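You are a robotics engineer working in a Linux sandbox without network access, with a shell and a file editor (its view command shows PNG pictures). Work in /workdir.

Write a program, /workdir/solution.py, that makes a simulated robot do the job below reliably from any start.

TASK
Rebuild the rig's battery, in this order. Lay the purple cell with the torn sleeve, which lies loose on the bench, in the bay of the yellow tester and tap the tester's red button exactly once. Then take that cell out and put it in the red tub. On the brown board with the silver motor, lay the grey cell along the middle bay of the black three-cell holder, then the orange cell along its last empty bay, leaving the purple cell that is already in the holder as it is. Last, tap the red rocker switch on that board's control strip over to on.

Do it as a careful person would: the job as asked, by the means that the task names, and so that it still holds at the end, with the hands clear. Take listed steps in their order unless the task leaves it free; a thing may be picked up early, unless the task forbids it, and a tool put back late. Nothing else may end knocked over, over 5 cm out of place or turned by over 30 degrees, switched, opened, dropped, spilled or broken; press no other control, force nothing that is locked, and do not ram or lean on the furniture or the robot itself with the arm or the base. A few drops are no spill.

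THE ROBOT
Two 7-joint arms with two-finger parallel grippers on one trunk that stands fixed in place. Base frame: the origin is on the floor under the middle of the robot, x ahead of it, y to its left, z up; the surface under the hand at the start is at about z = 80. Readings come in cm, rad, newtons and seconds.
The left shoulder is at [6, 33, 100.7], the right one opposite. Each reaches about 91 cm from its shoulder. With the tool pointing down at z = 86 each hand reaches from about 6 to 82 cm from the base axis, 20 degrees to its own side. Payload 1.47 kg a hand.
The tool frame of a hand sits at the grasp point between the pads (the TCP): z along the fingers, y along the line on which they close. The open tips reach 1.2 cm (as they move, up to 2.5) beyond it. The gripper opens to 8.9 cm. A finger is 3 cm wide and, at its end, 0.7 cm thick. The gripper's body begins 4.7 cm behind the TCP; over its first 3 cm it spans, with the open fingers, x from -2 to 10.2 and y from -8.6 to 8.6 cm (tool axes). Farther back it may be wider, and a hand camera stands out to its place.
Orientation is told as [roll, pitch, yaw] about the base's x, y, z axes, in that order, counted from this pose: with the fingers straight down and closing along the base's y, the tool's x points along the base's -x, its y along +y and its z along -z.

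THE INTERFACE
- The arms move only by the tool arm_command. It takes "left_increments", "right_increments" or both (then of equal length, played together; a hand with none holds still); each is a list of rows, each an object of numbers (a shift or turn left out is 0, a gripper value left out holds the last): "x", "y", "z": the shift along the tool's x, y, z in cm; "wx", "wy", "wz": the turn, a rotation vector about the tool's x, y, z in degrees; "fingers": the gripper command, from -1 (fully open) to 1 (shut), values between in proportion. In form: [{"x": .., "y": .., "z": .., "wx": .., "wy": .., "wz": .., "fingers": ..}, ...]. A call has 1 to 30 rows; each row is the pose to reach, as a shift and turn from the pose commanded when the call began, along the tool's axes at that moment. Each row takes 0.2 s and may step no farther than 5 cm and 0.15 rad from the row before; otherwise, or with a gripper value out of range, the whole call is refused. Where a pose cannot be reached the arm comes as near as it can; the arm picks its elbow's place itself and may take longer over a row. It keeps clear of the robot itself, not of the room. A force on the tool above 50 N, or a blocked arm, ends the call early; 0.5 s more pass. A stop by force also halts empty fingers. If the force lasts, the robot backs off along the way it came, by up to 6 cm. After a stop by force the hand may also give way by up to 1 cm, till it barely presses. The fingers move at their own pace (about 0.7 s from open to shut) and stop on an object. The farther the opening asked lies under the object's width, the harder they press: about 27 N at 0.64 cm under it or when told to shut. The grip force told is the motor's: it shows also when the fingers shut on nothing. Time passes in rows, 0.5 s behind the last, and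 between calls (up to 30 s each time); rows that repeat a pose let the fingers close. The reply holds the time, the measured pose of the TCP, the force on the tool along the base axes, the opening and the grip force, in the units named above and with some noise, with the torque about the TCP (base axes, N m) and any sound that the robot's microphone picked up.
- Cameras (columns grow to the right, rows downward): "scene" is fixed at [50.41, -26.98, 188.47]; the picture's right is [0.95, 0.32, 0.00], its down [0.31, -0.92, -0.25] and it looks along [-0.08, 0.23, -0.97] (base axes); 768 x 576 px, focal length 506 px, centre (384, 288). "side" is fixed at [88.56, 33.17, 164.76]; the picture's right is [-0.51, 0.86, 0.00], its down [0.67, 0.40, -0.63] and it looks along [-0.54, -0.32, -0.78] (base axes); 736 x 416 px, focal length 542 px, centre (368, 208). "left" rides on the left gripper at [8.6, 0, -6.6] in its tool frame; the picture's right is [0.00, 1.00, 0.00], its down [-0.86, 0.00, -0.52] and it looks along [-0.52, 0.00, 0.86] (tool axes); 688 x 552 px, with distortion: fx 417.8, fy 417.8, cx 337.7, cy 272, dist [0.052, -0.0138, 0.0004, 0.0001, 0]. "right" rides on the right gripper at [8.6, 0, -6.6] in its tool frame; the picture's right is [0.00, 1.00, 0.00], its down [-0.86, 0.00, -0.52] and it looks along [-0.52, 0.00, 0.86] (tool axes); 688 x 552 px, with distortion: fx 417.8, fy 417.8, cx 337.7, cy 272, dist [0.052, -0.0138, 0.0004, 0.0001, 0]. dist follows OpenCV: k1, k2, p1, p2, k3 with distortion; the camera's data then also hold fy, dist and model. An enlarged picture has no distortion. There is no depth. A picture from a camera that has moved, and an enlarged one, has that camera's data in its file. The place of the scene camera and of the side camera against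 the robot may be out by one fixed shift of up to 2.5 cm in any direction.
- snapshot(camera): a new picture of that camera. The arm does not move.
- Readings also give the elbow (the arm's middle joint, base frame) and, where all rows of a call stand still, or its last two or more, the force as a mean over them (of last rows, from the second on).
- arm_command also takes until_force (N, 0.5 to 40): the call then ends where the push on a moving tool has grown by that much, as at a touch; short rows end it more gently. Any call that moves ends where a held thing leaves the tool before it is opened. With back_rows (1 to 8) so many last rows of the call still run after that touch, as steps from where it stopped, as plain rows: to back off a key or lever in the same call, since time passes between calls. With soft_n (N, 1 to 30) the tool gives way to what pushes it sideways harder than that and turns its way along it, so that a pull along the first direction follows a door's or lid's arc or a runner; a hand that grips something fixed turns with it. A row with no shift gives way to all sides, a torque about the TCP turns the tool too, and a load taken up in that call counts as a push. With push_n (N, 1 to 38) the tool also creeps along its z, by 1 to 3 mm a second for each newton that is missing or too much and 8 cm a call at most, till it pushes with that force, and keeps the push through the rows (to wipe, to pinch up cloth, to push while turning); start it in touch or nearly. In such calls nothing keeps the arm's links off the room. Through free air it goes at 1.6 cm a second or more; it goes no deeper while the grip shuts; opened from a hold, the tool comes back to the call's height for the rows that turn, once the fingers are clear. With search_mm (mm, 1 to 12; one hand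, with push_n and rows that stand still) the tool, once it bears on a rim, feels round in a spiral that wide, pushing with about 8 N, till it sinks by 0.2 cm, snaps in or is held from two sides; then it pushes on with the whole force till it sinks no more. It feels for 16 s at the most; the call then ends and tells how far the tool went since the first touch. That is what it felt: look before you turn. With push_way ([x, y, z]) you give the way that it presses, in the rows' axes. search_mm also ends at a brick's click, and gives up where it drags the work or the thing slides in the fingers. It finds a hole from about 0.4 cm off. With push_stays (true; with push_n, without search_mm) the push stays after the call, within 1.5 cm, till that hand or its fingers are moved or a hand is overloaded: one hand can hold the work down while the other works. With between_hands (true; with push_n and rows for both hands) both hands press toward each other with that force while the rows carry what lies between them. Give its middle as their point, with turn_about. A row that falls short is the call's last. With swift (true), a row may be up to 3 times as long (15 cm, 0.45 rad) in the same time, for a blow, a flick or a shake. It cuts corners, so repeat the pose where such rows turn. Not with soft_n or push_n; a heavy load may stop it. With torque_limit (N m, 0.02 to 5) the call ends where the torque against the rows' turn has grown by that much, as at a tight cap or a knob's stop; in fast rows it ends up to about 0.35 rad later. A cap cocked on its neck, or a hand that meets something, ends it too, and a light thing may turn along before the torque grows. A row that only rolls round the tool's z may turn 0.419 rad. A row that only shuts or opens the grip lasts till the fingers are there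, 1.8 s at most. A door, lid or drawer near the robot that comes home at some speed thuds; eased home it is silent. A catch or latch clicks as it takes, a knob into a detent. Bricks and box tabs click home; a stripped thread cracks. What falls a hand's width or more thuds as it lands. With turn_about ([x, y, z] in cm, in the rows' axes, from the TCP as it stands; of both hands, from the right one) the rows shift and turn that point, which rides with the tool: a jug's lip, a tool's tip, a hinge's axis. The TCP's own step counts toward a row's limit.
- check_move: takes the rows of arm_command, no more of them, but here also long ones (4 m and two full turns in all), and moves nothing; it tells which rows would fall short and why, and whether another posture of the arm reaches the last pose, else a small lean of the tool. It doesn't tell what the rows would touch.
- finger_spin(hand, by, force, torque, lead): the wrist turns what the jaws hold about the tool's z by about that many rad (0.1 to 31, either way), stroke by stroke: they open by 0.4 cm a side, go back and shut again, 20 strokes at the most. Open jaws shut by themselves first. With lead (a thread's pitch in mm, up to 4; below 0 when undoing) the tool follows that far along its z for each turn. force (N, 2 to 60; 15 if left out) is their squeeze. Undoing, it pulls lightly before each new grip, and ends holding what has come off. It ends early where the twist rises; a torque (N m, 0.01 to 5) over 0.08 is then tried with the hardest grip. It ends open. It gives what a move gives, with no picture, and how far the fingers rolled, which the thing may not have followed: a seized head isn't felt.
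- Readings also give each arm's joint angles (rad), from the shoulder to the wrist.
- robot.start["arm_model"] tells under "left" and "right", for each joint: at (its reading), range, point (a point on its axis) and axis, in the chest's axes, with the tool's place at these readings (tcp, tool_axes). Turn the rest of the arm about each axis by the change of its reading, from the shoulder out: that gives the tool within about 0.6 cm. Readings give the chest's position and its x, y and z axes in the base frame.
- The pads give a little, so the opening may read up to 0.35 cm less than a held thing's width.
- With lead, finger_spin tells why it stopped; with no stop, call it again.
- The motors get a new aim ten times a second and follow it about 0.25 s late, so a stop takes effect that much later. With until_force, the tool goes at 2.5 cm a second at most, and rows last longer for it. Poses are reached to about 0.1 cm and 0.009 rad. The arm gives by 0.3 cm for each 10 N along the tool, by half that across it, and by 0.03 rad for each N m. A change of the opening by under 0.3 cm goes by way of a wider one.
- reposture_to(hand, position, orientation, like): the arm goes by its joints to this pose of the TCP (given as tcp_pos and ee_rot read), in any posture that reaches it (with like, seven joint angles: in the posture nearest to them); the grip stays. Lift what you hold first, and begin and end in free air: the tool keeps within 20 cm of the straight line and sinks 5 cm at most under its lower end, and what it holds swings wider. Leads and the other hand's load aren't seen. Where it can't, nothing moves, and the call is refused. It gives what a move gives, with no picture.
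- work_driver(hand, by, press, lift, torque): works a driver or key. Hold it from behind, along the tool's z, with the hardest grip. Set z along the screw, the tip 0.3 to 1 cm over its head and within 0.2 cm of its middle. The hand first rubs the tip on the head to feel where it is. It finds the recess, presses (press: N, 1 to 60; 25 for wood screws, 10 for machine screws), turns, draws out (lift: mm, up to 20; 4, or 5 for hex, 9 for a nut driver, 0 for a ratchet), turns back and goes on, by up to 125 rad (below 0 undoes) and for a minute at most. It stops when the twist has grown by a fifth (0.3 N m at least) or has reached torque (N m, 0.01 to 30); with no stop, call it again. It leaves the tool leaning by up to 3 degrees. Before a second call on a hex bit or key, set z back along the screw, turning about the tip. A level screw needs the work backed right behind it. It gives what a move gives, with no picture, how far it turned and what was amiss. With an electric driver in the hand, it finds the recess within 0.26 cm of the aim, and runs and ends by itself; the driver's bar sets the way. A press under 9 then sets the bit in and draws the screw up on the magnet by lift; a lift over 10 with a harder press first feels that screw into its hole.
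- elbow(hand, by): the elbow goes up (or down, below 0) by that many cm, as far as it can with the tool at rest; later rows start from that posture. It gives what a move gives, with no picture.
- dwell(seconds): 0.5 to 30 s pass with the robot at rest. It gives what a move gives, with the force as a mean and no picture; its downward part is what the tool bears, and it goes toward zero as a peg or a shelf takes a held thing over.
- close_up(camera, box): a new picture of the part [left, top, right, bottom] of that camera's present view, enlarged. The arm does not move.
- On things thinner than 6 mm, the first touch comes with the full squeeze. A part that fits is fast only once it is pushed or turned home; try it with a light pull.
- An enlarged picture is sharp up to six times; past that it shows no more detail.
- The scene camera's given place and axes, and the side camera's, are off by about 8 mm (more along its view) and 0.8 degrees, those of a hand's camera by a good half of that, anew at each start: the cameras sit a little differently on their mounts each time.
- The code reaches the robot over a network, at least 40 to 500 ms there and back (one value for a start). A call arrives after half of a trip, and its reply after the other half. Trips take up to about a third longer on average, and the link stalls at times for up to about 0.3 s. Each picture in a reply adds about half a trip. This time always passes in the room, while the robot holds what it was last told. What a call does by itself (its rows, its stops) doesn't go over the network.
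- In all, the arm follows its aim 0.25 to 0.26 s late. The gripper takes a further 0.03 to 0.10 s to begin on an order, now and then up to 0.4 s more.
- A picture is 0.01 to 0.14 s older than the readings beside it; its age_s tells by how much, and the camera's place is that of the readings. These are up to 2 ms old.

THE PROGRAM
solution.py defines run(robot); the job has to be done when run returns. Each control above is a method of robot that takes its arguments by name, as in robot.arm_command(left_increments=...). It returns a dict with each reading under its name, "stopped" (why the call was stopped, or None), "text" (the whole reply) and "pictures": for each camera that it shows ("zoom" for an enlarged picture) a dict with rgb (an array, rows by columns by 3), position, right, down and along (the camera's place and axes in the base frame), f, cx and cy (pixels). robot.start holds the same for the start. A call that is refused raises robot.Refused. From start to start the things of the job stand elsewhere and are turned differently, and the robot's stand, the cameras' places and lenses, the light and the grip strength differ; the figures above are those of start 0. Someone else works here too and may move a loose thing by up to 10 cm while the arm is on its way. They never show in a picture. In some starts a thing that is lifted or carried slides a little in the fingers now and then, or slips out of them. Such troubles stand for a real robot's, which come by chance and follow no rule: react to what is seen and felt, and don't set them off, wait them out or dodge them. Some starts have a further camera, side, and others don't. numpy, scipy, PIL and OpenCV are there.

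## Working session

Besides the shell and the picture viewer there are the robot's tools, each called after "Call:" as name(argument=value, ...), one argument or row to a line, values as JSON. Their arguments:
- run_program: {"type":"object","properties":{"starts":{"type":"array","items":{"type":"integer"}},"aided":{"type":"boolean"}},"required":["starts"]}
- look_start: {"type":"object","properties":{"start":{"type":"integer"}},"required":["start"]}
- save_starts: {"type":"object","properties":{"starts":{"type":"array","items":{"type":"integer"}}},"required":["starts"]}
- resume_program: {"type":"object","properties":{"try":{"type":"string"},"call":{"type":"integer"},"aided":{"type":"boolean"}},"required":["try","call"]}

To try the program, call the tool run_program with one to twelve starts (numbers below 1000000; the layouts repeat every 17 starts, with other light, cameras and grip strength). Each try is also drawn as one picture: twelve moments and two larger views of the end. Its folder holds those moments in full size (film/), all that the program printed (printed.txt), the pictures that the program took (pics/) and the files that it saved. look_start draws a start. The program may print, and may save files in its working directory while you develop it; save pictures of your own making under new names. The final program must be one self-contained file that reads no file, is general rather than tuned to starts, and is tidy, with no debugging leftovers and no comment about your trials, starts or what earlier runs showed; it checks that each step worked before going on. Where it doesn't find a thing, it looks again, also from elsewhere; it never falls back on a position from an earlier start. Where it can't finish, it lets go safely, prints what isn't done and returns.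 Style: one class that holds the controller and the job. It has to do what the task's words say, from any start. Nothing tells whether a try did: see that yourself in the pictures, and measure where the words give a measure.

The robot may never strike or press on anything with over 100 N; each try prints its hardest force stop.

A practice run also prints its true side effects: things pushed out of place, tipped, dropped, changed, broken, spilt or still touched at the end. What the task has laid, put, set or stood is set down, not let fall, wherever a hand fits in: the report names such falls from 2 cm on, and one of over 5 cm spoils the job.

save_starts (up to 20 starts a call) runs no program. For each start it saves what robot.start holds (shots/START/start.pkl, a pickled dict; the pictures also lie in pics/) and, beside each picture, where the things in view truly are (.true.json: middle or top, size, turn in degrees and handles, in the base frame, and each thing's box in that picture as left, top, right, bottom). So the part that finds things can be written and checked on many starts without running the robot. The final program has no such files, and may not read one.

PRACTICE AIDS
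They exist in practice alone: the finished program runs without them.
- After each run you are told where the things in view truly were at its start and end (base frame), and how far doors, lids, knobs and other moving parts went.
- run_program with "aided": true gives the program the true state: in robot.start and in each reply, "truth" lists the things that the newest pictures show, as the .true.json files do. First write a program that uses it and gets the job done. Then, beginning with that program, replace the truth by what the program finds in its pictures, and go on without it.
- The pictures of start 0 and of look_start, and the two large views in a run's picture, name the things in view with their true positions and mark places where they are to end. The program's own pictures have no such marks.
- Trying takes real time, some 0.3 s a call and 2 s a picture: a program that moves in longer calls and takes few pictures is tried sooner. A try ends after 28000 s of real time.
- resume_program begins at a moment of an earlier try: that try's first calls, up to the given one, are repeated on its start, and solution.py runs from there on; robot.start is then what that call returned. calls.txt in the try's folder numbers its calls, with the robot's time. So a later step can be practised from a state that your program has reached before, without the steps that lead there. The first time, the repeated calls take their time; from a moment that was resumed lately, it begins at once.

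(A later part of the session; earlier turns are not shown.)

```bash
cd /workdir; ls dev runs; cat dev/p1_vision.py
```

```text
dev:
base.py
common.py
e1.py
e2.py
e3.py
e4.py
ef.py
g0.png
g1.png
g2.png
kin.py
m8.npy
m8cam.npy
m8r.npy
m8tcp.npy
p1_vision.py
sfm.py
t1.py
t2.py
t3.py
t4.py
t5.py
v.png
v2.png
v3.png

runs:
002_start0
003_start0
004_start0
005_start8
006_start0
"""Tests the torn cell, bins it, refills the battery holder and switches the load on.

Lengths are in cm, angles in rad, forces in N, places in the robot's base frame.
"""
import itertools
from types import SimpleNamespace as Record

import cv2
import numpy as np
from scipy import ndimage
from scipy.optimize import least_squares
from scipy.spatial.transform import Rotation

UP = np.array([0.0, 0.0, 1.0])
BENCH = 80.0
WORK_AREA = (np.array([14.0, -72.0]), np.array([92.0, 58.0]))

# The hand, in tool axes.
TOOL_DOWN = np.diag([-1.0, 1.0, -1.0])
CAMERA_IN_TOOL = np.array([8.65, 0.0, -6.63])
CAMERA_SLANT = 0.543
FULL_OPENING = 8.9
TIP = 2.48

# An 18650 cell: the black ring lies this far from the middle, toward the plus end.
RADIUS, HALF_LENGTH, RING = 0.92, 3.25, 2.68

# The tester: x runs from the middle of its bay toward plus, y toward the display.
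TESTER_DISPLAY = (-1.355, 3.845, 2.75, 5.35, 1.93)
TESTER_STRIP = (-3.2, 3.2, -0.4, 0.4, 1.3)
TESTER_BUTTON = np.array([-2.94, 4.03, 2.55])
TESTER_SEAT = np.array([0.22, 0.0, 2.22])

# The board, from the cell in the holder: x toward its plus end, y toward the empty bays.
HOLDER_HEIGHT, BAY_PITCH, BAY_STAGGER = 1.4, 1.97, 0.48
ROCKER_HINT = np.array([22.6, 11.9, 0.0])
ROCKER_HEIGHT = 2.55

# Hue in degrees, and the least saturation.
COLOURS = {"purple": (245, 300, 0.28), "orange": (12, 33, 0.62), "yellow": (34, 56, 0.6),
           "red": (-18, 14, 0.42), "brown": (22, 48, 0.3)}


def heading(yaw):
    return np.array([np.cos(yaw), np.sin(yaw), 0.0])


def bearing(vector):
    return np.arctan2(vector[1], vector[0])


def wrapped(angle):
    return (angle + np.pi) % (2 * np.pi) - np.pi


def turn(axis, angle):
    return Rotation.from_rotvec(np.asarray(axis, float) * angle).as_matrix()


def span(a, b):
    """The level distance between two places."""
    return float(np.hypot(a[0] - b[0], a[1] - b[1]))


def upright(yaw):
    """Tool axes with the fingers down and the camera on the side that yaw points to."""
    return turn(UP, yaw + np.pi) @ TOOL_DOWN


def leaning(axes, toward, angle):
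    """These tool axes, leant so that the fingers point toward a level direction."""
    return turn(np.cross(toward, UP), angle) @ axes


def project(view, points):
    """The pixels (column, row) at which a view shows these points."""
    local = (points - view.eye) @ view.axes
    flat = local[..., :2] / np.maximum(local[..., 2:], 1e-3)
    r2 = np.minimum((flat ** 2).sum(-1, keepdims=True), 2.0)
    k1, k2, p1, p2 = view.dist[:4]
    x, y = flat[..., :1], flat[..., 1:]
    skew = np.concatenate([2 * p1 * x * y + p2 * (r2 + 2 * x * x),
                           2 * p2 * x * y + p1 * (r2 + 2 * y * y)], -1)
    return (flat * (1 + k1 * r2 + k2 * r2 * r2) + skew) * view.focal + view.centre


def mounted(view, mount):
    """The view as it is if its camera sits off its given place by this shift and turn."""
    return Record(**{**vars(view), "eye": view.given_eye + view.given_axes @ mount[:3],
                     "axes": view.given_axes @ turn(mount[3:], 1)})


def sample(image, pixels):
    pixels = pixels.astype(np.float32)
    return cv2.remap(image, pixels[..., 0], pixels[..., 1], cv2.INTER_LINEAR,
                     borderMode=cv2.BORDER_REPLICATE)


def in_picture(view, pixels):
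    return ((pixels >= 0) & (pixels <= np.array(view.rgb.shape[1::-1]) - 1)).all(-1)


def plan_view(view, height, pitch, around=None, reach=None):
    """The picture laid out flat on the level plane at this height above the bench."""
    low, high = WORK_AREA if around is None else (around[:2] - reach, around[:2] + reach)
    grid = np.meshgrid(*(np.arange(a, b, pitch) for a, b in zip(low, high)), indexing="ij")
    places = np.dstack(grid + (np.full_like(grid[0], BENCH + height),))
    pixels = project(view, places)
    seen = in_picture(view, pixels)
    rgb = sample(cv2.GaussianBlur(view.rgb, (0, 0), 0.8), pixels) * seen[..., None]
    hue, saturation, value = cv2.split(cv2.cvtColor(rgb, cv2.COLOR_RGB2HSV))
    return Record(places=places, pitch=pitch, seen=seen, hue=hue, saturation=saturation,
                  value=value)


def coloured(plan, colour):
    """Where a plan view shows this colour. A value of 1 is as bright as the bench."""
    if colour == "bench":
        return (plan.saturation < 0.2) & (plan.value > 0.55)
    if colour == "grey":
        size = int(3.6 / plan.pitch)
        ground = ndimage.grey_closing(plan.value, size=(size, size))
        return ((plan.saturation < 0.24) & (plan.value > 0.22)
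                & (plan.value < 0.86 * np.maximum(ground, 0.9)))
    low, high, saturation = COLOURS[colour]
    return (((plan.hue - low) % 360 < high - low) & (plan.saturation > saturation)
            & (plan.value > 0.14))


def share(plan, mask, origin, yaw, box):
    """The part of a box (x from, x to, y from, y to, in a thing's axes) that the mask fills."""
    local = (plan.places - origin) @ turn(UP, yaw)
    inside = ((local[..., 0] > box[0]) & (local[..., 0] < box[1]) & (local[..., 1] > box[2])
              & (local[..., 1] < box[3]) & plan.seen)
    return float(mask[inside].mean()) if inside.any() else 0.0


def blobs(plan, mask, least, most):
    """The patches of a mask with an area in these bounds, each as its smallest rectangle."""
    count, labels, stats, _ = cv2.connectedComponentsWithStats(mask.astype(np.uint8))
    rim = ndimage.binary_dilation(~plan.seen, border_value=1)
    for label in range(1, count):
        area = stats[label, cv2.CC_STAT_AREA] * plan.pitch ** 2
        if least < area < most:
            places = plan.places[labels == label]
            middle, size, angle = cv2.minAreaRect(places[:, :2].astype(np.float32))
            yield Record(centre=np.array([*middle, places[0, 2]]), area=area, length=max(size),
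                         width=min(size), yaw=np.radians(angle + 90 * (size[1] > size[0])),
                         whole=not rim[labels == label].any())


def contour_evidence(view, outline, reach):
    """How much the picture looks like an outline, across each of its points.

    An outline is a list of (points, kind): an "edge" is a step in colour, a "line" a dark stroke.
    """
    offsets = np.arange(-reach, reach + 0.01, 0.5)
    pixels, normals, evidence = [], [], []
    for points, kind in outline:
        at = project(view, points)
        along = np.gradient(at, axis=0)
        along /= np.linalg.norm(along, axis=1, keepdims=True) + 1e-9
        across = along[:, ::-1] * [1, -1]
        rays = at[:, None] + offsets[:, None] * across[:, None]
        profile = np.mean([sample(view.log, rays + side * along[:, None])
                           for side in (-1.5, 0, 1.5)], axis=0)
        if kind == "edge":
            slope = ndimage.gaussian_filter1d(profile, 1.6, axis=1, order=1, mode="nearest")
            strength = np.linalg.norm(slope, axis=2) / 0.06
        else:
            blur = max(2.0, 0.07 * view.focal / np.linalg.norm(points[0] - view.eye))
            bend = ndimage.gaussian_filter1d(profile.mean(2), blur, axis=1, order=2, mode="nearest")
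            strength = np.maximum(bend, 0) * blur ** 2 / 0.04
        pixels.append(at)
        normals.append(across)
        evidence.append(strength / (1 + strength) * in_picture(view, rays))
    return np.concatenate(pixels), np.concatenate(normals), np.concatenate(evidence), offsets


def outline_pixels(view, outline):
    return project(view, np.concatenate([points for points, _ in outline]))


def align(views, shape, guess, leeway, pull=0.0):
    """The values near a guess at which shape(values, view) fits the pictures best.

    Searches ever finer grids, and also gives each part's evidence, from 0 to 1, at the best fit.
    """
    values, leeway = np.array(guess, float), np.array(leeway, float)
    steps = {2: 21, 3: 15, 4: 9, 5: 7}[len(values)]
    grid = np.array(list(itertools.product(np.linspace(-1, 1, steps), repeat=len(values))))
    for scale in (1.0, 0.5, 0.25, 0.1, 0.04):
        trials = grid * leeway * scale
        scores = []
        for view in views:
            outline = shape(values, view)
            slopes = np.stack([outline_pixels(view, shape(values + nudge * 0.01, view))
                               - outline_pixels(view, outline) for nudge in np.diag(leeway)]) * 100
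            reach = np.ceil(min(90, np.linalg.norm(slopes, axis=2).sum(0).max() * scale)) + 6
            _, normals, evidence, offsets = contour_evidence(view, outline, reach)
            slopes = (slopes * normals).sum(2)
            coarseness = np.median(np.abs(slopes).max(0)) * scale * 2 / (steps - 1)
            evidence = ndimage.maximum_filter1d(evidence, 1 + 2 * int(coarseness), axis=1)
            at = np.clip((grid * scale @ slopes + reach) * 2, 0, len(offsets) - 1.001)
            index, point = at.astype(int), np.arange(len(evidence))
            scores.append(evidence[point, index] * (1 - at + index)
                          + evidence[point, index + 1] * (at - index))
        scores = np.mean(scores, axis=0)
        strain = (((values + trials - guess) / leeway) ** 2 * pull).sum(1)
        best = np.argmax(scores.mean(1) - strain)
        values += trials[best]
    parts = np.split(scores[best], np.cumsum([len(points) for points, _ in outline])[:-1])
    return values, np.array([part.mean() for part in parts])


def cell_outline(centre, plus, eye, start=-2.9):
    """Both flanks (from start on), the plus end, the minus end and the ring of a cell."""
    toward = eye - centre - (eye - centre) @ plus * plus
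    distance = np.linalg.norm(toward)
    toward, side = toward / distance, np.cross(plus, toward / distance)

    def surface(along, around, radius=RADIUS):
        along, around = (part[:, None] for part in np.broadcast_arrays(along, around))
        return centre + along * plus + radius * (np.cos(around) * toward + np.sin(around) * side)

    graze = np.arccos(RADIUS / distance)
    outline = [(surface(np.linspace(start, 2.5, 16), sign * graze), "edge") for sign in (1, -1)]
    for end in (1, -1):
        face_shows = end * (eye - centre) @ plus > HALF_LENGTH
        arc = np.linspace(-0.9, 0.9, 10) + np.pi * face_shows
        outline.append((surface(end * (HALF_LENGTH - 0.03), arc, RADIUS - 0.04), "edge"))
    return outline + [(surface(RING, np.linspace(-1.1, 1.1, 20)), "line")]


def fit_cell(views, centre, yaw, slack=0.8, both_ways=True):
    """A level cell near this place and height; yaw points to its plus end."""
    def shape(values, view):
        return cell_outline(np.array([*values[:2], centre[2]]), heading(values[2]), view.eye)

    fits = [align(views, shape, [*centre[:2], way], [slack, slack, 0.2 * slack])
            for way in ((yaw, yaw + np.pi) if both_ways else (yaw,))]
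    values, parts = max(fits, key=lambda fit: fit[1].mean() + fit[1][4] / 4)
    return Record(centre=np.array([*values[:2], centre[2]]), yaw=wrapped(values[2]), parts=parts,
                  quality=min(parts[:4].mean(), parts[4]))


def cell_candidates(plan, colour):
    """Places where a plan view shows a cell-sized bar of this colour, the likeliest first."""
    mask = coloured(plan, colour).astype(np.float32)
    half = int(5 / plan.pitch)
    x, y = np.mgrid[-half:half + 1, -half:half + 1] * plan.pitch
    yaws = np.arange(0, np.pi, np.pi / 24)
    scores = []
    for yaw in yaws:
        along = np.abs(x * np.cos(yaw) + y * np.sin(yaw))
        across = np.abs(y * np.cos(yaw) - x * np.sin(yaw))
        zones = [(along < 3.1) & (across < 0.8), (along < 3.3) & (np.abs(across - 1.75) < 0.4),
                 (np.abs(along - 4.3) < 0.4) & (across < 1.0)]
        kernel = sum(weight * zone / zone.sum() for weight, zone in zip((1, -0.7, -0.5), zones))
        scores.append(cv2.filter2D(mask, -1, kernel.astype(np.float32)))
    score, which = np.max(scores, axis=0), np.argmax(scores, axis=0)
    for _ in range(4):
        at = np.unravel_index(score.argmax(), score.shape)
        if score[at] < 0.45:
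            return
        yield Record(centre=plan.places[at], yaw=yaws[which[at]], fill=float(score[at]))
        score[np.linalg.norm(plan.places - plan.places[at], axis=2) < 3] = 0


def see_loose_cell(view, colour, near=None, reach=None):
    """The cell of this colour that lies on the bare bench."""
    plan = plan_view(view, RADIUS, 0.16, near, reach)
    bench = coloured(plan, "bench") | coloured(plan, "grey")
    found = []
    for bar in cell_candidates(plan, colour):
        flanks = [share(plan, bench, bar.centre, bar.yaw, (-4, 4, *side))
                  for side in ((1.5, 2.6), (-2.6, -1.5))]
        if max(flanks) > 0.8:
            cell = fit_cell([view], bar.centre, bar.yaw)
            if cell.quality > 0.42:
                found.append((cell.quality + bar.fill + min(flanks), cell))
    return max(found, key=lambda entry: entry[0])[1] if found else None


def see_holder(view, near=None, reach=None):
    """The purple cell in the holder, and the direction from it across the other two bays."""
    plan = plan_view(view, HOLDER_HEIGHT, 0.16, near, reach)
    bench, brown = coloured(plan, "bench"), coloured(plan, "brown")
    for bar in cell_candidates(plan, "purple"):
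        for yaw in (bar.yaw, bar.yaw + np.pi):
            def part(mask, box):
                return share(plan, mask, bar.centre, yaw, box)

            if (part(bench | brown, (-3, 3, 3.2, 4.6)) < 0.45
                    and part(brown, (-4.5, 4.5, 6.0, 8.0)) > 0.35
                    and part(brown, (-3, 3, 1.3, 4.6)) < 0.15):
                cell = fit_cell([view], bar.centre, bar.yaw, 0.6)
                if cell.quality > 0.42:
                    across = heading(cell.yaw + np.pi / 2)
                    cell.across = across * np.sign(across @ heading(yaw + np.pi / 2))
                    return cell
    return None


def rectangle(x0, x1, y0, y1, z):
    corners = np.array([[x0, y0, z], [x1, y0, z], [x1, y1, z], [x0, y1, z], [x0, y0, z]])
    return [a + np.linspace(0.08, 0.92, 14)[:, None] * (b - a) for a, b in zip(corners, corners[1:])]


def on_tester(tester, points):
    """Points given in the tester's axes, in the base frame."""
    return points @ turn(UP, tester.yaw).T + tester.centre


def tester_at(values):
    return Record(centre=np.array([*values[:2], BENCH + sum(values[3:])]), yaw=values[2])


def tester_outline(values, view=None, empty=True):
    sides = rectangle(*TESTER_DISPLAY) + (rectangle(*TESTER_STRIP) if empty else [])
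    return [(on_tester(tester_at(values), side), "edge") for side in sides]


def see_tester(view, near=None, reach=None, empty=True):
    """The yellow tester, known by its red button, its case and its display."""
    plan = plan_view(view, TESTER_DISPLAY[4] + 0.2, 0.12, near, reach)
    yellow = coloured(plan, "yellow").astype(np.float32)
    case = np.concatenate(rectangle(-4.2, 4.2, 2.4, 6.4, 0)) - TESTER_BUTTON * [1, 1, 0]
    display = np.concatenate(rectangle(-1.0, 3.5, 3.1, 5.0, 0)) - TESTER_BUTTON * [1, 1, 0]
    bay = np.concatenate(rectangle(-4.2, 4.2, -1.1, 1.6, 0)) - TESTER_BUTTON * [1, 1, 0]
    yaws = np.radians(np.arange(0, 360, 3))
    for button in blobs(plan, coloured(plan, "red"), 0.4, 3.0):
        def yellowness(points):
            turned = np.stack([points @ turn(UP, yaw).T for yaw in yaws]) + button.centre
            cells = (turned - plan.places[0, 0])[..., 1::-1] / plan.pitch
            return sample(yellow, cells).mean(1)

        scores = 0.7 * yellowness(case) + 0.3 * yellowness(bay) - yellowness(display)
        if scores.max() > 0.55:
            yaw = yaws[scores.argmax()]
            origin = button.centre - turn(UP, yaw) @ TESTER_BUTTON
            values, parts = align([view], lambda values, _: tester_outline(values, empty=empty),
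                                  [*origin[:2], yaw], [0.6, 0.6, 0.14])
            if parts[:4].mean() > 0.5:
                return tester_at(values)
    return None


def see_tub(view, near=None, reach=None):
    plan = plan_view(view, 3.2, 0.2, near, reach)
    red = ndimage.binary_fill_holes(ndimage.binary_closing(coloured(plan, "red"), iterations=2))
    tubs = [tub for tub in blobs(plan, red, 45, 190) if tub.width > 6]
    return max(tubs, key=lambda tub: tub.area, default=None)


def see_rocker(view, near, reach):
    """The red rocker in its dark strip."""
    plan = plan_view(view, ROCKER_HEIGHT, 0.05, near, reach)
    dark = (plan.saturation < 0.35) & (plan.value < 0.62)
    red = ndimage.binary_opening(ndimage.binary_fill_holes(coloured(plan, "red")), iterations=4)
    rockers = [blob for blob in blobs(plan, red, 1.2, 4.5)
               if blob.whole and 1.5 < blob.length < 2.9 and 0.85 < blob.width < 1.8
               and min(share(plan, dark, blob.centre, blob.yaw, (-0.9, 0.9, *side))
                       for side in ((1.0, 1.5), (-1.5, -1.0))) > 0.5]
    return min(rockers, key=lambda blob: span(blob.centre, near), default=None)


def camera_mount(views, testers):
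    """How a hand camera sits off its given place, from several views of the tester.

    Also gives the tester's place and the share of its edge points that agree with the result.
    """
    marks = []
    for view, tester in zip(views, testers):
        values, _ = align([view], tester_outline, [*tester.centre[:2], tester.yaw, 0.0],
                          [0.5, 0.5, 0.05, 1.0])
        pixels, normals, evidence, offsets = contour_evidence(view, tester_outline(values), 5)
        weights = np.maximum(evidence - 0.8 * evidence.max(1, keepdims=True), 0) + 1e-9
        found = pixels + normals * (weights @ offsets / weights.sum(1))[:, None]
        marks.append((found, normals, evidence.max(1) > 0.5))

    def misses(values):
        outline = tester_outline(values[6:])
        parts = [((outline_pixels(mounted(view, values[:6]), outline) - found) * normals).sum(1)[clear]
                 for view, (found, normals, clear) in zip(views, marks)]
        return np.concatenate(parts + [values[:3] / 0.5, values[3:6] / 0.008, values[9:] / 0.02])

    values = np.r_[np.zeros(6), testers[0].centre[:2], testers[0].yaw, 0.0]
    for tolerance in (6.0, 1.5, 0.5):
        fit = least_squares(misses, values, loss="cauchy", f_scale=tolerance, x_scale="jac")
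        values = fit.x
    return values[:6], tester_at(values[6:]), float(np.mean(np.abs(fit.fun) < 1.0))


def make_view(picture, white):
    """A picture with the bench as its white, and its camera's data."""
    u, _, vt = np.linalg.svd(np.column_stack([picture[key] for key in ("right", "down", "along")]))
    rgb = picture["rgb"].astype(np.float32) / white
    eye = np.array(picture["position"], float)
    return Record(rgb=rgb, log=np.log(rgb + 0.2), eye=eye, axes=u @ vt, given_eye=eye,
                  given_axes=u @ vt, focal=picture["f"], dist=picture.get("dist", np.zeros(5)),
                  centre=np.array([picture["cx"], picture["cy"]]) - 0.5)


def bench_white(picture):
    pixels = picture["rgb"].reshape(-1, 3).astype(np.float32)
    brightest = pixels.max(1)
    plain = pixels[(np.ptp(pixels, axis=1) < 0.3 * brightest) & (brightest > 70)]
    return np.median(plain, axis=0)
```

```bash
cd /workdir; cat dev/base.py dev/kin.py dev/common.py dev/t5.py; cat dev/e4.py
```

```text
import numpy as np, cv2, pickle, time
from scipy.spatial.transform import Rotation as Rot, Slerp
R0=np.diag([-1.,1,-1])
def rot(rpy): return Rot.from_euler('xyz',rpy).as_matrix()@R0
def rotd(r,p,y): return rot(np.radians([r,p,y]))
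class X:
    def __init__(s,robot):
        s.r=robot; s.s=robot.start; s.n=0; s.log=[]
        s.cmd={h:s.pose(h) for h in ('left','right')}
        s.T={}
        s.upd(robot.start)
    def upd(s,rep):
        if 'left_tcp_pos' in rep: s.s=rep
        for t in (rep.get('truth') or []) if not isinstance(rep.get('truth'),dict) else rep['truth']['things']: s.T[t['name']]=t
        return rep
    def pose(s,h): return np.array(s.s[h+'_tcp_pos'],float),rot(s.s[h+'_ee_rot'])
    def rows(s,h,p,R,step=3.0,ang=0.12,f=None):
        p0,Ra=s.cmd[h]
        d=Ra.T@(np.array(p)-p0); w=Rot.from_matrix(Ra.T@R).as_rotvec()
        n=int(max(1,np.ceil(np.linalg.norm(d)/step),np.ceil(np.linalg.norm(w)/ang)))
        out=[]
        for k in range(1,n+1):
            a=d*k/n; b=np.degrees(w*k/n)
            r=dict(x=a[0],y=a[1],z=a[2],wx=b[0],wy=b[1],wz=b[2])
            r={k:float(v) for k,v in r.items()}
            if f is not None: r['fingers']=f
            out.append(r)
        return out
    def go(s,h,p,R=None,step=3.0,f=None,hold=0,quiet=False,**kw):
        if R is None: R=s.cmd[h][1]
        while True:
            rows=s.rows(h,p,R,step,f=f)
            more=len(rows)+hold>30
            rows=rows[:25] if more else rows+[rows[-1]]*hold
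            rep=s.upd(s.r.arm_command(**{h+'_increments':rows},**kw))
            p0,Ra=s.cmd[h]; l=rows[-1]
            s.cmd[h]=(p0+Ra@[l['x'],l['y'],l['z']],Ra@Rot.from_rotvec(np.radians([l['wx'],l['wy'],l['wz']])).as_matrix())
            if rep['stopped'] or 'out of reach' in rep['text']:
                s.cmd[h]=s.pose(h); break
            if not more: break
        extra=[l for l in rep['text'].split('\n') if not l.startswith(('left_','right_','time_s','chest')) and 'joints allow' not in l]
        if not quiet: print('go',h[0],np.round(p,2),'->',rep[h+'_tcp_pos'],rep[h+'_ee_rot'],'F',rep[h+'_ft_force'],'gap',rep[h+'_finger_gap'],rep[h+'_grasp_force'],(rep['stopped'] or '')[:90],[e[:130] for e in extra if not e.startswith('stopped')] or '')
        return rep
    def snap(s,cam,tag,box=None):
        rep=s.upd(s.r.snapshot(camera=cam) if box is None else s.r.close_up(camera=cam,box=[int(b) for b in box]))
        pic=rep['pictures'][cam if box is None else 'zoom']
        s.log.append(dict(tag=tag,cam=cam,pic=pic,box=box,state={k:v for k,v in s.s.items() if k not in('pictures',)},T=dict(s.T)))
        cv2.imwrite(f'x_{tag}.png',pic['rgb'][...,::-1])
        return pic
    def dump(s): pickle.dump(s.log,open('log.pkl','wb'))
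    def proj(s,pic,P):
        d=np.array(P)-pic['position']; z=d@pic['along']
        return np.array([pic['cx']+pic['f']*(d@pic['right'])/z,pic['cy']+pic['f']*(d@pic['down'])/z])
    def zoom(s,cam,tag,pic,P,half):
        u=s.proj(pic,P); r=half*pic['f']/((np.array(P)-pic['position'])@pic['along'])
        H,W=pic['rgb'].shape[:2]
        return s.snap(cam,tag,[max(0,u[0]-r),max(0,u[1]-r*.8),min(W,u[0]+r),min(H,u[1]+r*.8)])
    def tr(s,*names):
        for n in names:
            for k,t in s.T.items():
                if n in k: print('   T',k[:18],t.get('centre'),'yaw',t.get('yaw'),'tilt',t.get('tilt'),t.get('now',''))
    def post(s,h,p,R):
        A=Arm(s.r.start,h); p=np.array(p,float)
        az=np.arctan2(p[1]-A.pt[0][1],p[0]-A.pt[0][0])*(1 if h=='right' else -1)
        q,e=min([A.ik(p,R,[az,0.3,0,1.6,0,1.2,j7]) for j7 in (-2,0,2)],key=lambda b:b[1])
        rpy=Rot.from_matrix(R@R0).as_euler('xyz')
        t=s.s['time_s']
        rep=s.upd(s.r.reposture_to(hand=h,position=[float(v) for v in p],orientation=[float(v) for v in rpy],like=[float(v) for v in q]))
        s.cmd[h]=(p,R)
        print('post',h[0],np.round(p,2),'->',rep[h+'_tcp_pos'],rep[h+'_ee_rot'],np.round(q,2),rep[h+'_joint angles'],round(rep['time_s']-t,1),rep['stopped'])
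    def fine(s,h,p,R=None):
        p=np.array(p,float); s.go(h,p,R,hold=2,quiet=True)
        for i in range(3):
            e=p-s.pose(h)[0]
            if np.abs(e).max()<0.04: break
            s.go(h,s.cmd[h][0]+e,hold=2,quiet=True)
    def down(s,h,d,step=0.15,fmax=15,way=(0,0,-1)):
        out=[]
        for i in range(int(d/step)):
            r=s.go(h,s.cmd[h][0]+np.array(way)*step,hold=3,quiet=True); F=r[h+'_ft_force']; p=r[h+'_tcp_pos']
            out.append(f'{p[2]:.2f}:{F[1]:.1f}/{F[2]:.1f}'+(' '+r['text'].split('sound')[1][:30] if 'sound' in r['text'] else ''))
            if np.linalg.norm(F)>fmax: break
        print('   down',' '.join(out),p)
def fing(gap): return float(np.clip(1-2*gap/8.9,-1,1))
class Arm:
    def __init__(s,start,h):
        m=start['arm_model'][h]
        C=np.array(start['chest axes']).T; c=np.array(start['chest position'])
        s.q0=np.array(m['at']); s.lim=np.array(m['range'])
        s.pt=np.array(m['point'])@C.T+c; s.ax=np.array(m['axis'])@C.T; s.ax/=np.linalg.norm(s.ax,axis=1)[:,None]
        s.tcp=C@np.array(m['tcp'])+c; s.R=C@np.array(m['tool_axes']).T
    def fk(s,q):
        R=np.eye(3); t=np.zeros(3); P=[];A=[]
        steps=Rot.from_rotvec(s.ax*(np.array(q)-s.q0)[:,None]).as_matrix()
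        for p,a,S in zip(s.pt,s.ax,steps):
            P.append(R@p+t); A.append(R@a)
            t=t+R@(p-S@p); R=R@S
        return R@s.tcp+t,R@s.R,np.array(P),np.array(A)
    def ik(s,p,R,q):
        q=np.array(q,float); pref=q.copy()
        for i in range(60):
            pp,RR,P,A=s.fk(q)
            e=np.r_[(p-pp)/30,Rot.from_matrix(R@RR.T).as_rotvec()]
            J=np.vstack([np.cross(A,pp-P).T/30,A.T])
            Ji=J.T@np.linalg.inv(J@J.T+1e-3*np.eye(6))
            dq=Ji@e
            if i<40: dq+=0.3*(np.eye(7)-Ji@J)@((pref-q)*[0,0,1,0,0,0,0])
            q=np.clip(q+dq*min(1,0.4/max(np.abs(dq).max(),1e-9)),s.lim[:,0]+.03,s.lim[:,1]-.03)
        return q,np.linalg.norm(e)*30
import pickle, json, glob, os, numpy as np, cv2
def start(n): return pickle.load(open(f'/workdir/shots/{n}/start.pkl','rb'))
def truth(n):
    out={}
    for f in glob.glob(f'/workdir/shots/{n}/pics/*.true.json'):
        for t in json.load(open(f))['things']: out[t['name']]=t
    return out
def save(name,rgb): cv2.imwrite(name,cv2.cvtColor(np.ascontiguousarray(rgb),cv2.COLOR_RGB2BGR))
def grid(ims,n):
    h=max(i.shape[0] for i in ims); w=max(i.shape[1] for i in ims)
    rows=-(-len(ims)//n)
    G=np.zeros((rows*h,n*w,3),np.uint8)
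    for k,i in enumerate(ims):
        if i.ndim==2: i=np.dstack([i]*3)
        G[k//n*h:k//n*h+i.shape[0],k%n*w:k%n*w+i.shape[1]]=i
    return G
from common import *
import time
exec(open('p1_vision.py').read())
np.set_printoptions(suppress=True,precision=2,linewidth=200)
N={'purple':'lithium cell with the torn sleeve','grey':'grey lithium cell','orange':'orange lithium cell'}
for n in range(17):
    s=start(n); T=truth(n); t0=time.time()
    for h in ('left','right'):
        p=s['pictures'][h]; v=make_view(p,bench_white(p)); out=[]
        def vis(P):
            q=project(v,np.array(P)); return 25<q[0]<663 and 25<q[1]<340
        for c,k in N.items():
            r=see_loose_cell(v,c); P=np.array(T[k]['centre'])
            if r is None:
                if vis(P): out.append(f'{c} MISSED')
            else: out.append(f'{c[0]} {span(r.centre,P):.1f} {np.degrees(wrapped(r.yaw-np.radians(T[k]["yaw"]))):.0f} q{r.quality:.2f}'+(f' FALSE{r.centre}' if span(r.centre,P)>2 else ''))
        B=np.array(T['tester bay']['top']); r=see_tester(v)
        if r: out.append(f'tester {span(r.centre,B+[0,-.2,0]):.1f} {np.degrees(r.yaw):.0f}')
        elif vis(B): out.append('tester MISSED')
        Hh=B+[23.5,14.6,0]; r=see_holder(v)
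        if r: out.append(f'holder {span(r.centre,Hh):.1f} {np.degrees(r.yaw):.0f} {r.across[0]:.0f} q{r.quality:.2f}')
        r=see_tub(v); P=np.array(T['spent cell tub']['centre'])
        if r: out.append(f'tub {span(r.centre,P):.1f} {r.whole}')
        elif vis(P): out.append('tub MISSED')
        P=B+[10.8,36.8,1.1]; r=see_rocker(v,P+[1,1,0],7)
        if r: out.append(f'rocker {span(r.centre,P):.1f} {np.degrees(r.yaw):.0f}')
        elif vis(P): out.append('rocker MISSED')
        print(n,h[0],' | '.join(out))
print(time.time()-t0)
def run(robot):
    x=X(robot); h='right'
    bay=np.array([48.05,-16.8,81.3]); c=x.T['lithium cell with the torn sleeve']
    x.post('left',[30,50,105],rotd(0,0,30))
    P=np.array(c['centre']); yaw=c['yaw']+180
    x.post(h,P+[0,0,10],rotd(0,0,yaw)); x.go(h,P+[0,0,8],f=fing(4),hold=3,quiet=True)
    x.fine(h,[P[0],P[1],83.0]); x.go(h,x.cmd[h][0],f=1,hold=4)
    x.go(h,P+[0,0,8],hold=2,quiet=True); x.snap(h,'held'); x.tr('torn')
    for y in (-240,-170,-90): x.go(h,[38,-4,89],rotd(0,0,y),quiet=True)
    for d in (0.3,0.15,0.45,0.0):
        x.fine(h,[38,-4,83.0]); x.go(h,x.cmd[h][0],f=fing(2.4),hold=3,quiet=True); x.snap(h,'a'); x.tr('torn'); P=x.T['lithium cell with the torn sleeve']['centre']
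        x.fine(h,[38,P[1],83.0]); x.go(h,x.cmd[h][0],f=1,hold=4,quiet=True); x.go(h,[38,-4,87.5],quiet=True); x.go(h,[bay[0],bay[1],87.5],quiet=True)
        x.fine(h,[bay[0],bay[1]-d,86]); x.snap(h,f'over{d}'); print('offset',d,x.s[h+'_tcp_pos']); x.tr('torn')
        x.down(h,2.6); x.snap(h,f'in{d}'); x.tr('torn','tester')
        x.down(h,2.4,0.3,30,(0,0,1))
        x.go(h,[bay[0],bay[1],87.5],quiet=True); x.snap(h,'a'); x.tr('torn','cell tester'); x.go(h,[38,-4,87.5],quiet=True)
    x.dump()
```

View /workdir/start0/pics/000_scene.png

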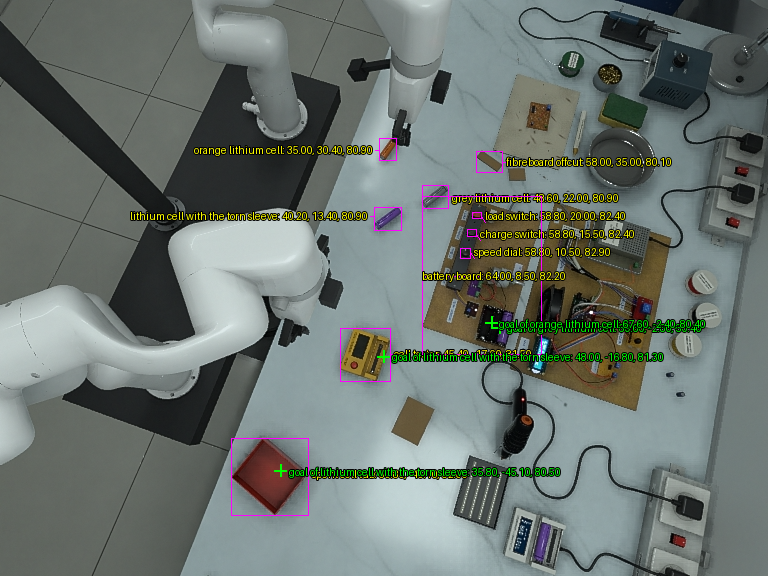

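```bash
cd /workdir; ls runs/005_start8 runs/006_start0 runs/004_start0; cat shots/0/pics/*scene*.true.json | python3 -c "
import json,sys
d=json.load(sys.stdin)
for t in d['things']: print(t)
print({k:v for k,v in d.items() if k!='things'})"; tail -40 runs/006_start0/printed.txt | cut -c1-400
```

```text
runs/004_start0:
calls.txt
film
film.png
log.pkl
pics
printed.txt
solution.py
x_after.png
x_c0.png
x_held.png
x_heldz.png
x_in.png
x_over.png

runs/005_start8:
calls.txt
film
film.png
log.pkl
pics
printed.txt
solution.py
x_h0.png
x_h0z.png
x_h1.png
x_h1z.png
x_h2.png
x_h2z.png
x_h3.png
x_h3z.png
x_h4.png
x_h4z.png
x_s0.png
x_s0z.png
x_s1.png
x_s1z.png
x_s2.png
x_s2z.png
x_s3.png
x_s3z.png
x_s4.png
x_s4z.png
x_s5.png
x_s5z.png
x_t0.png
x_t0z.png
x_t1.png
x_t1z.png
x_t2.png
x_t2z.png
x_t3.png
x_t3z.png
x_t4.png
x_t4z.png
x_t5.png
x_t5z.png
x_t6.png
x_t6z.png
x_t7.png
x_t7z.png
x_t8.png
x_t8z.png

runs/006_start0:
calls.txt
film
film.png
log.pkl
pics
printed.txt
solution.py
x_a.png
x_held.png
x_in0.0.png
x_in0.15.png
x_in0.3.png
x_in0.45.png
x_over0.0.png
x_over0.15.png
x_over0.3.png
x_over0.45.png
{'name': 'lithium cell with the torn sleeve', 'centre': [40.2, 13.4, 80.9], 'size': [6.5, 1.8, 1.8], 'yaw': -123.0, 'tilt': 0, 'foot_top_z': [80.0, 81.8], 'box': [374, 207, 401, 230]}
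{'name': 'tester bay', 'top': [48.0, -16.8, 81.3], 'size': [6.9, 2.0], 'yaw': -90.0}
{'name': 'test button', 'centre': [44.1, -19.9, 82.3], 'handles': [[44.1, -19.9, 82.6]], 'moves': 'slides', 'axis': [0.0, 0.0, -1.0], 'now': -0.0, 'shut_open': [0.0, 0.2]}
{'name': 'spent cell tub', 'centre': [35.8, -45.1, 82.0], 'size': [11.0, 9.0, 4.0], 'yaw': -19.0, 'tilt': 0, 'foot_top_z': [80.0, 84.0], 'box': [231, 438, 308, 515]}
{'name': 'grey lithium cell', 'centre': [48.6, 22.0, 80.9], 'size': [6.5, 1.8, 1.8], 'yaw': 59.0, 'tilt': 0, 'foot_top_z': [80.0, 81.8], 'box': [422, 185, 448, 208]}
{'name': 'centre holder bay', 'top': [69.6, -2.8, 80.4], 'size': [6.9, 2.0], 'yaw': -88.0}
{'name': 'orange lithium cell', 'centre': [35.0, 30.4, 80.9], 'size': [6.5, 1.8, 1.8], 'yaw': 76.0, 'tilt': 0, 'foot_top_z': [80.0, 81.8], 'box': [379, 138, 396, 160]}
{'name': 'front holder bay', 'top': [67.6, -2.4, 80.4], 'size': [6.9, 2.0], 'yaw': -88.0}
{'name': 'load switch', 'centre': [58.8, 20.0, 82.4], 'handles': [[58.7, 20.0, 82.6]], 'moves': 'turns', 'axis': [0.0, 1.0, 0.0], 'pivot': [58.8, 20.0, 82.2], 'now': -12.0, 'shut_open': [-12.0, 12.0], 'box': [472, 212, 481, 218]}
{'name': 'cell tester', 'centre': [45.4, -17.0, 81.5], 'size': [9.0, 8.1, 3.0], 'yaw': -90.0, 'tilt': 0, 'foot_top_z': [80.0, 83.0], 'box': [340, 328, 390, 381]}
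{'name': 'tester bay spring', 'centre': [48.0, -20.2, 82.2], 'moves': 'slides', 'axis': [0.0, -1.0, 0.0], 'now': -0.16, 'shut_open': [-0.2, 0.1]}
{'name': 'charge switch', 'centre': [58.8, 15.5, 82.4], 'handles': [[58.7, 15.5, 82.6]], 'moves': 'turns', 'axis': [0.0, 1.0, 0.0], 'pivot': [58.8, 15.5, 82.2], 'now': -12.0, 'shut_open': [-12.0, 12.0], 'box': [467, 229, 476, 236]}
{'name': 'speed dial', 'centre': [58.8, 10.5, 82.9], 'handles': [[58.8, 10.5, 83.0]], 'moves': 'turns', 'axis': [0.0, 0.0, -1.0], 'pivot': [58.8, 10.5, 82.1], 'now': 0.0, 'shut_open': [0.0, 240.0], 'box': [460, 248, 470, 258]}
{'name': 'fibreboard offcut', 'centre': [58.0, 35.0, 80.1], 'size': [6.0, 2.2, 0.3], 'yaw': -20.0, 'tilt': 0, 'foot_top_z': [80.0, 80.3], 'box': [476, 151, 502, 172]}
{'name': 'fan test button', 'centre': [58.8, 4.8, 82.5], 'handles': [[58.8, 4.8, 82.8]], 'moves': 'slides', 'axis': [0.0, 0.0, -1.0], 'now': -0.0, 'shut_open': [0.0, 0.2]}
{'name': 'battery board', 'centre': [64.0, 8.5, 82.2], 'size': [31.9, 18.1, 4.5], 'yaw': -90.0, 'tilt': 0, 'foot_top_z': [80.0, 84.5], 'box': [422, 196, 541, 354]}
{'time_s': 0.0}
   T lithium cell with  [48.0, -17.0, 82.6] yaw 90.0 tilt 6 
   T tester bay None yaw -92.0 tilt None 
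   T cell tester [45.4, -17.2, 81.5] yaw -92.0 tilt 0 
   T tester bay spring [48.0, -20.2, 82.2] yaw None tilt None -0.16
   down 84.55:-0.1/13.7 84.56:0.3/7.8 84.57:1.2/1.2 84.84:-0.2/-1.5 85.17:0.3/-1.5 85.47:0.0/-0.5 85.73:0.1/-1.7 86.03:-1.1/-2.5 [48.1, -17.14, 86.03]
   T lithium cell with  [48.0, -16.8, 85.6] yaw 90.0 tilt 6 
   T cell tester [46.2, -17.1, 81.5] yaw -90.0 tilt 0 
   T lithium cell with  [38.0, -4.1, 80.9] yaw 90.0 tilt 7 
offset 0.15 [48.0, -16.89, 86.03]
   T lithium cell with  [48.0, -16.9, 83.9] yaw 90.0 tilt 7 
   down 85.89:-0.3/-0.5 85.67:-0.1/0.0 85.56:-0.5/-0.8 85.44:-0.1/-0.5 85.37:1.7/1.1 85.30:2.4/3.5 85.05:0.2/1.4 85.04:-0.1/4.8 85.04:0.3/6.4 85.03:-0.3/10.4 85.00:-2.0/10.7 84.93:0.0/8.3 84.91:-1.2/11.8 84.90:-3.3/18.7 [48.29, -16.96, 84.9]
   T lithium cell with  [48.3, -17.0, 82.9] yaw 90.0 tilt 7 
   T tester bay None yaw -89.0 tilt None 
   T cell tester [46.5, -17.3, 81.5] yaw -89.0 tilt 0 
   T tester bay spring [49.1, -20.6, 82.2] yaw None tilt None -0.07
   down 84.91:-0.3/11.4 84.93:0.3/7.6 84.97:1.6/2.3 85.00:-0.1/-1.8 85.38:0.2/-1.1 85.64:-0.9/-2.2 85.94:0.4/-1.2 86.26:-0.4/-1.1 [48.03, -17.01, 86.26]
   T lithium cell with  [48.1, -16.7, 85.5] yaw 90.0 tilt 7 
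   T cell tester [47.2, -17.2, 81.5] yaw -89.0 tilt 0 
   T lithium cell with  [37.9, -4.0, 80.9] yaw 90.0 tilt 7 
offset 0.45 [48.05, -17.22, 86.0]
   T lithium cell with  [48.1, -17.2, 83.9] yaw 90.0 tilt 9 
   down 85.82:0.1/-0.2 85.69:-0.4/0.7 85.54:0.7/-0.9 85.35:0.9/-0.4 85.23:0.7/-0.4 85.12:0.1/-0.3 84.99:0.5/-0.4 84.96:-0.1/1.6 84.95:-0.9/7.1 84.95:-0.8/8.4 84.95:-0.2/12.5 84.94:-1.5/13.0 84.94:-0.2/14.8 [48.05, -17.17, 84.94]
   T lithium cell with  [48.1, -17.2, 82.8] yaw 91.0 tilt 9 
   T tester bay None yaw -89.0 tilt None 
   T cell tester [47.2, -17.2, 81.5] yaw -89.0 tilt 0 
   T tester bay spring [49.8, -20.4, 82.2] yaw None tilt None -0.16
   down 84.95:-0.8/10.3 84.95:0.3/6.9 84.97:0.0/0.4 85.13:0.1/-0.6 85.48:0.4/0.4 85.78:-0.4/0.1 86.17:0.8/-0.6 86.44:0.1/-1.1 [48.15, -17.29, 86.44]
   T lithium cell with  [48.1, -16.7, 85.4] yaw 90.0 tilt 9 
   T cell tester [47.2, -17.2, 81.5] yaw -89.0 tilt 0 
   T lithium cell with  [38.0, -4.0, 80.9] yaw 90.0 tilt 7 
offset 0.0 [48.1, -16.76, 85.98]
   T lithium cell with  [48.1, -16.8, 83.8] yaw 90.0 tilt 7 
   down 85.93:0.6/0.9 85.86:0.0/4.9 85.85:-1.5/7.6 85.81:-0.6/10.4 85.70:-1.2/10.2 85.53:-1.6/9.1 85.34:-0.3/8.0 85.13:-1.8/8.0 85.12:0.1/10.9 85.11:-1.8/12.0 85.08:-1.2/13.5 85.07:0.4/16.5 [48.11, -16.63, 85.07]
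   T lithium cell with  [48.1, -16.7, 83.1] yaw 91.0 tilt 9 
   T tester bay None yaw -91.0 tilt None 
   T cell tester [47.4, -17.1, 81.5] yaw -91.0 tilt 0 
   T tester bay spring [49.8, -20.4, 82.2] yaw None tilt None -0.16
   down 85.08:0.4/10.9 85.10:0.2/4.9 85.11:-0.2/3.1 85.31:0.4/-0.1 85.62:-0.2/-0.6 85.92:0.7/-0.2 86.28:0.0/0.7 86.56:0.2/-0.4 [48.04, -16.72, 86.56]
   T lithium cell with  [47.9, -16.9, 85.6] yaw 90.0 tilt 9 
   T cell tester [47.4, -17.1, 81.5] yaw -91.0 tilt 0 
```

```bash
cd /workdir; python3 -c "
import cv2,numpy as np
R='runs/005_start8/'
a=[cv2.resize(cv2.imread(R+f'x_{n}.png'),(688,552)) for n in ('t0z','t3z','h0z','h3z')]
cv2.imwrite('dev/v.png',np.vstack([np.hstack(a[:2]),np.hstack(a[2:])]))
R='runs/006_start0/'
a=[cv2.resize(cv2.imread(R+f'x_{n}.png'),(688,552)) for n in ('held','over0.3','in0.3','in0.15')]
cv2.imwrite('dev/v2.png',np.vstack([np.hstack(a[:2]),np.hstack(a[2:])]))
"
```

```text
(no output)
```

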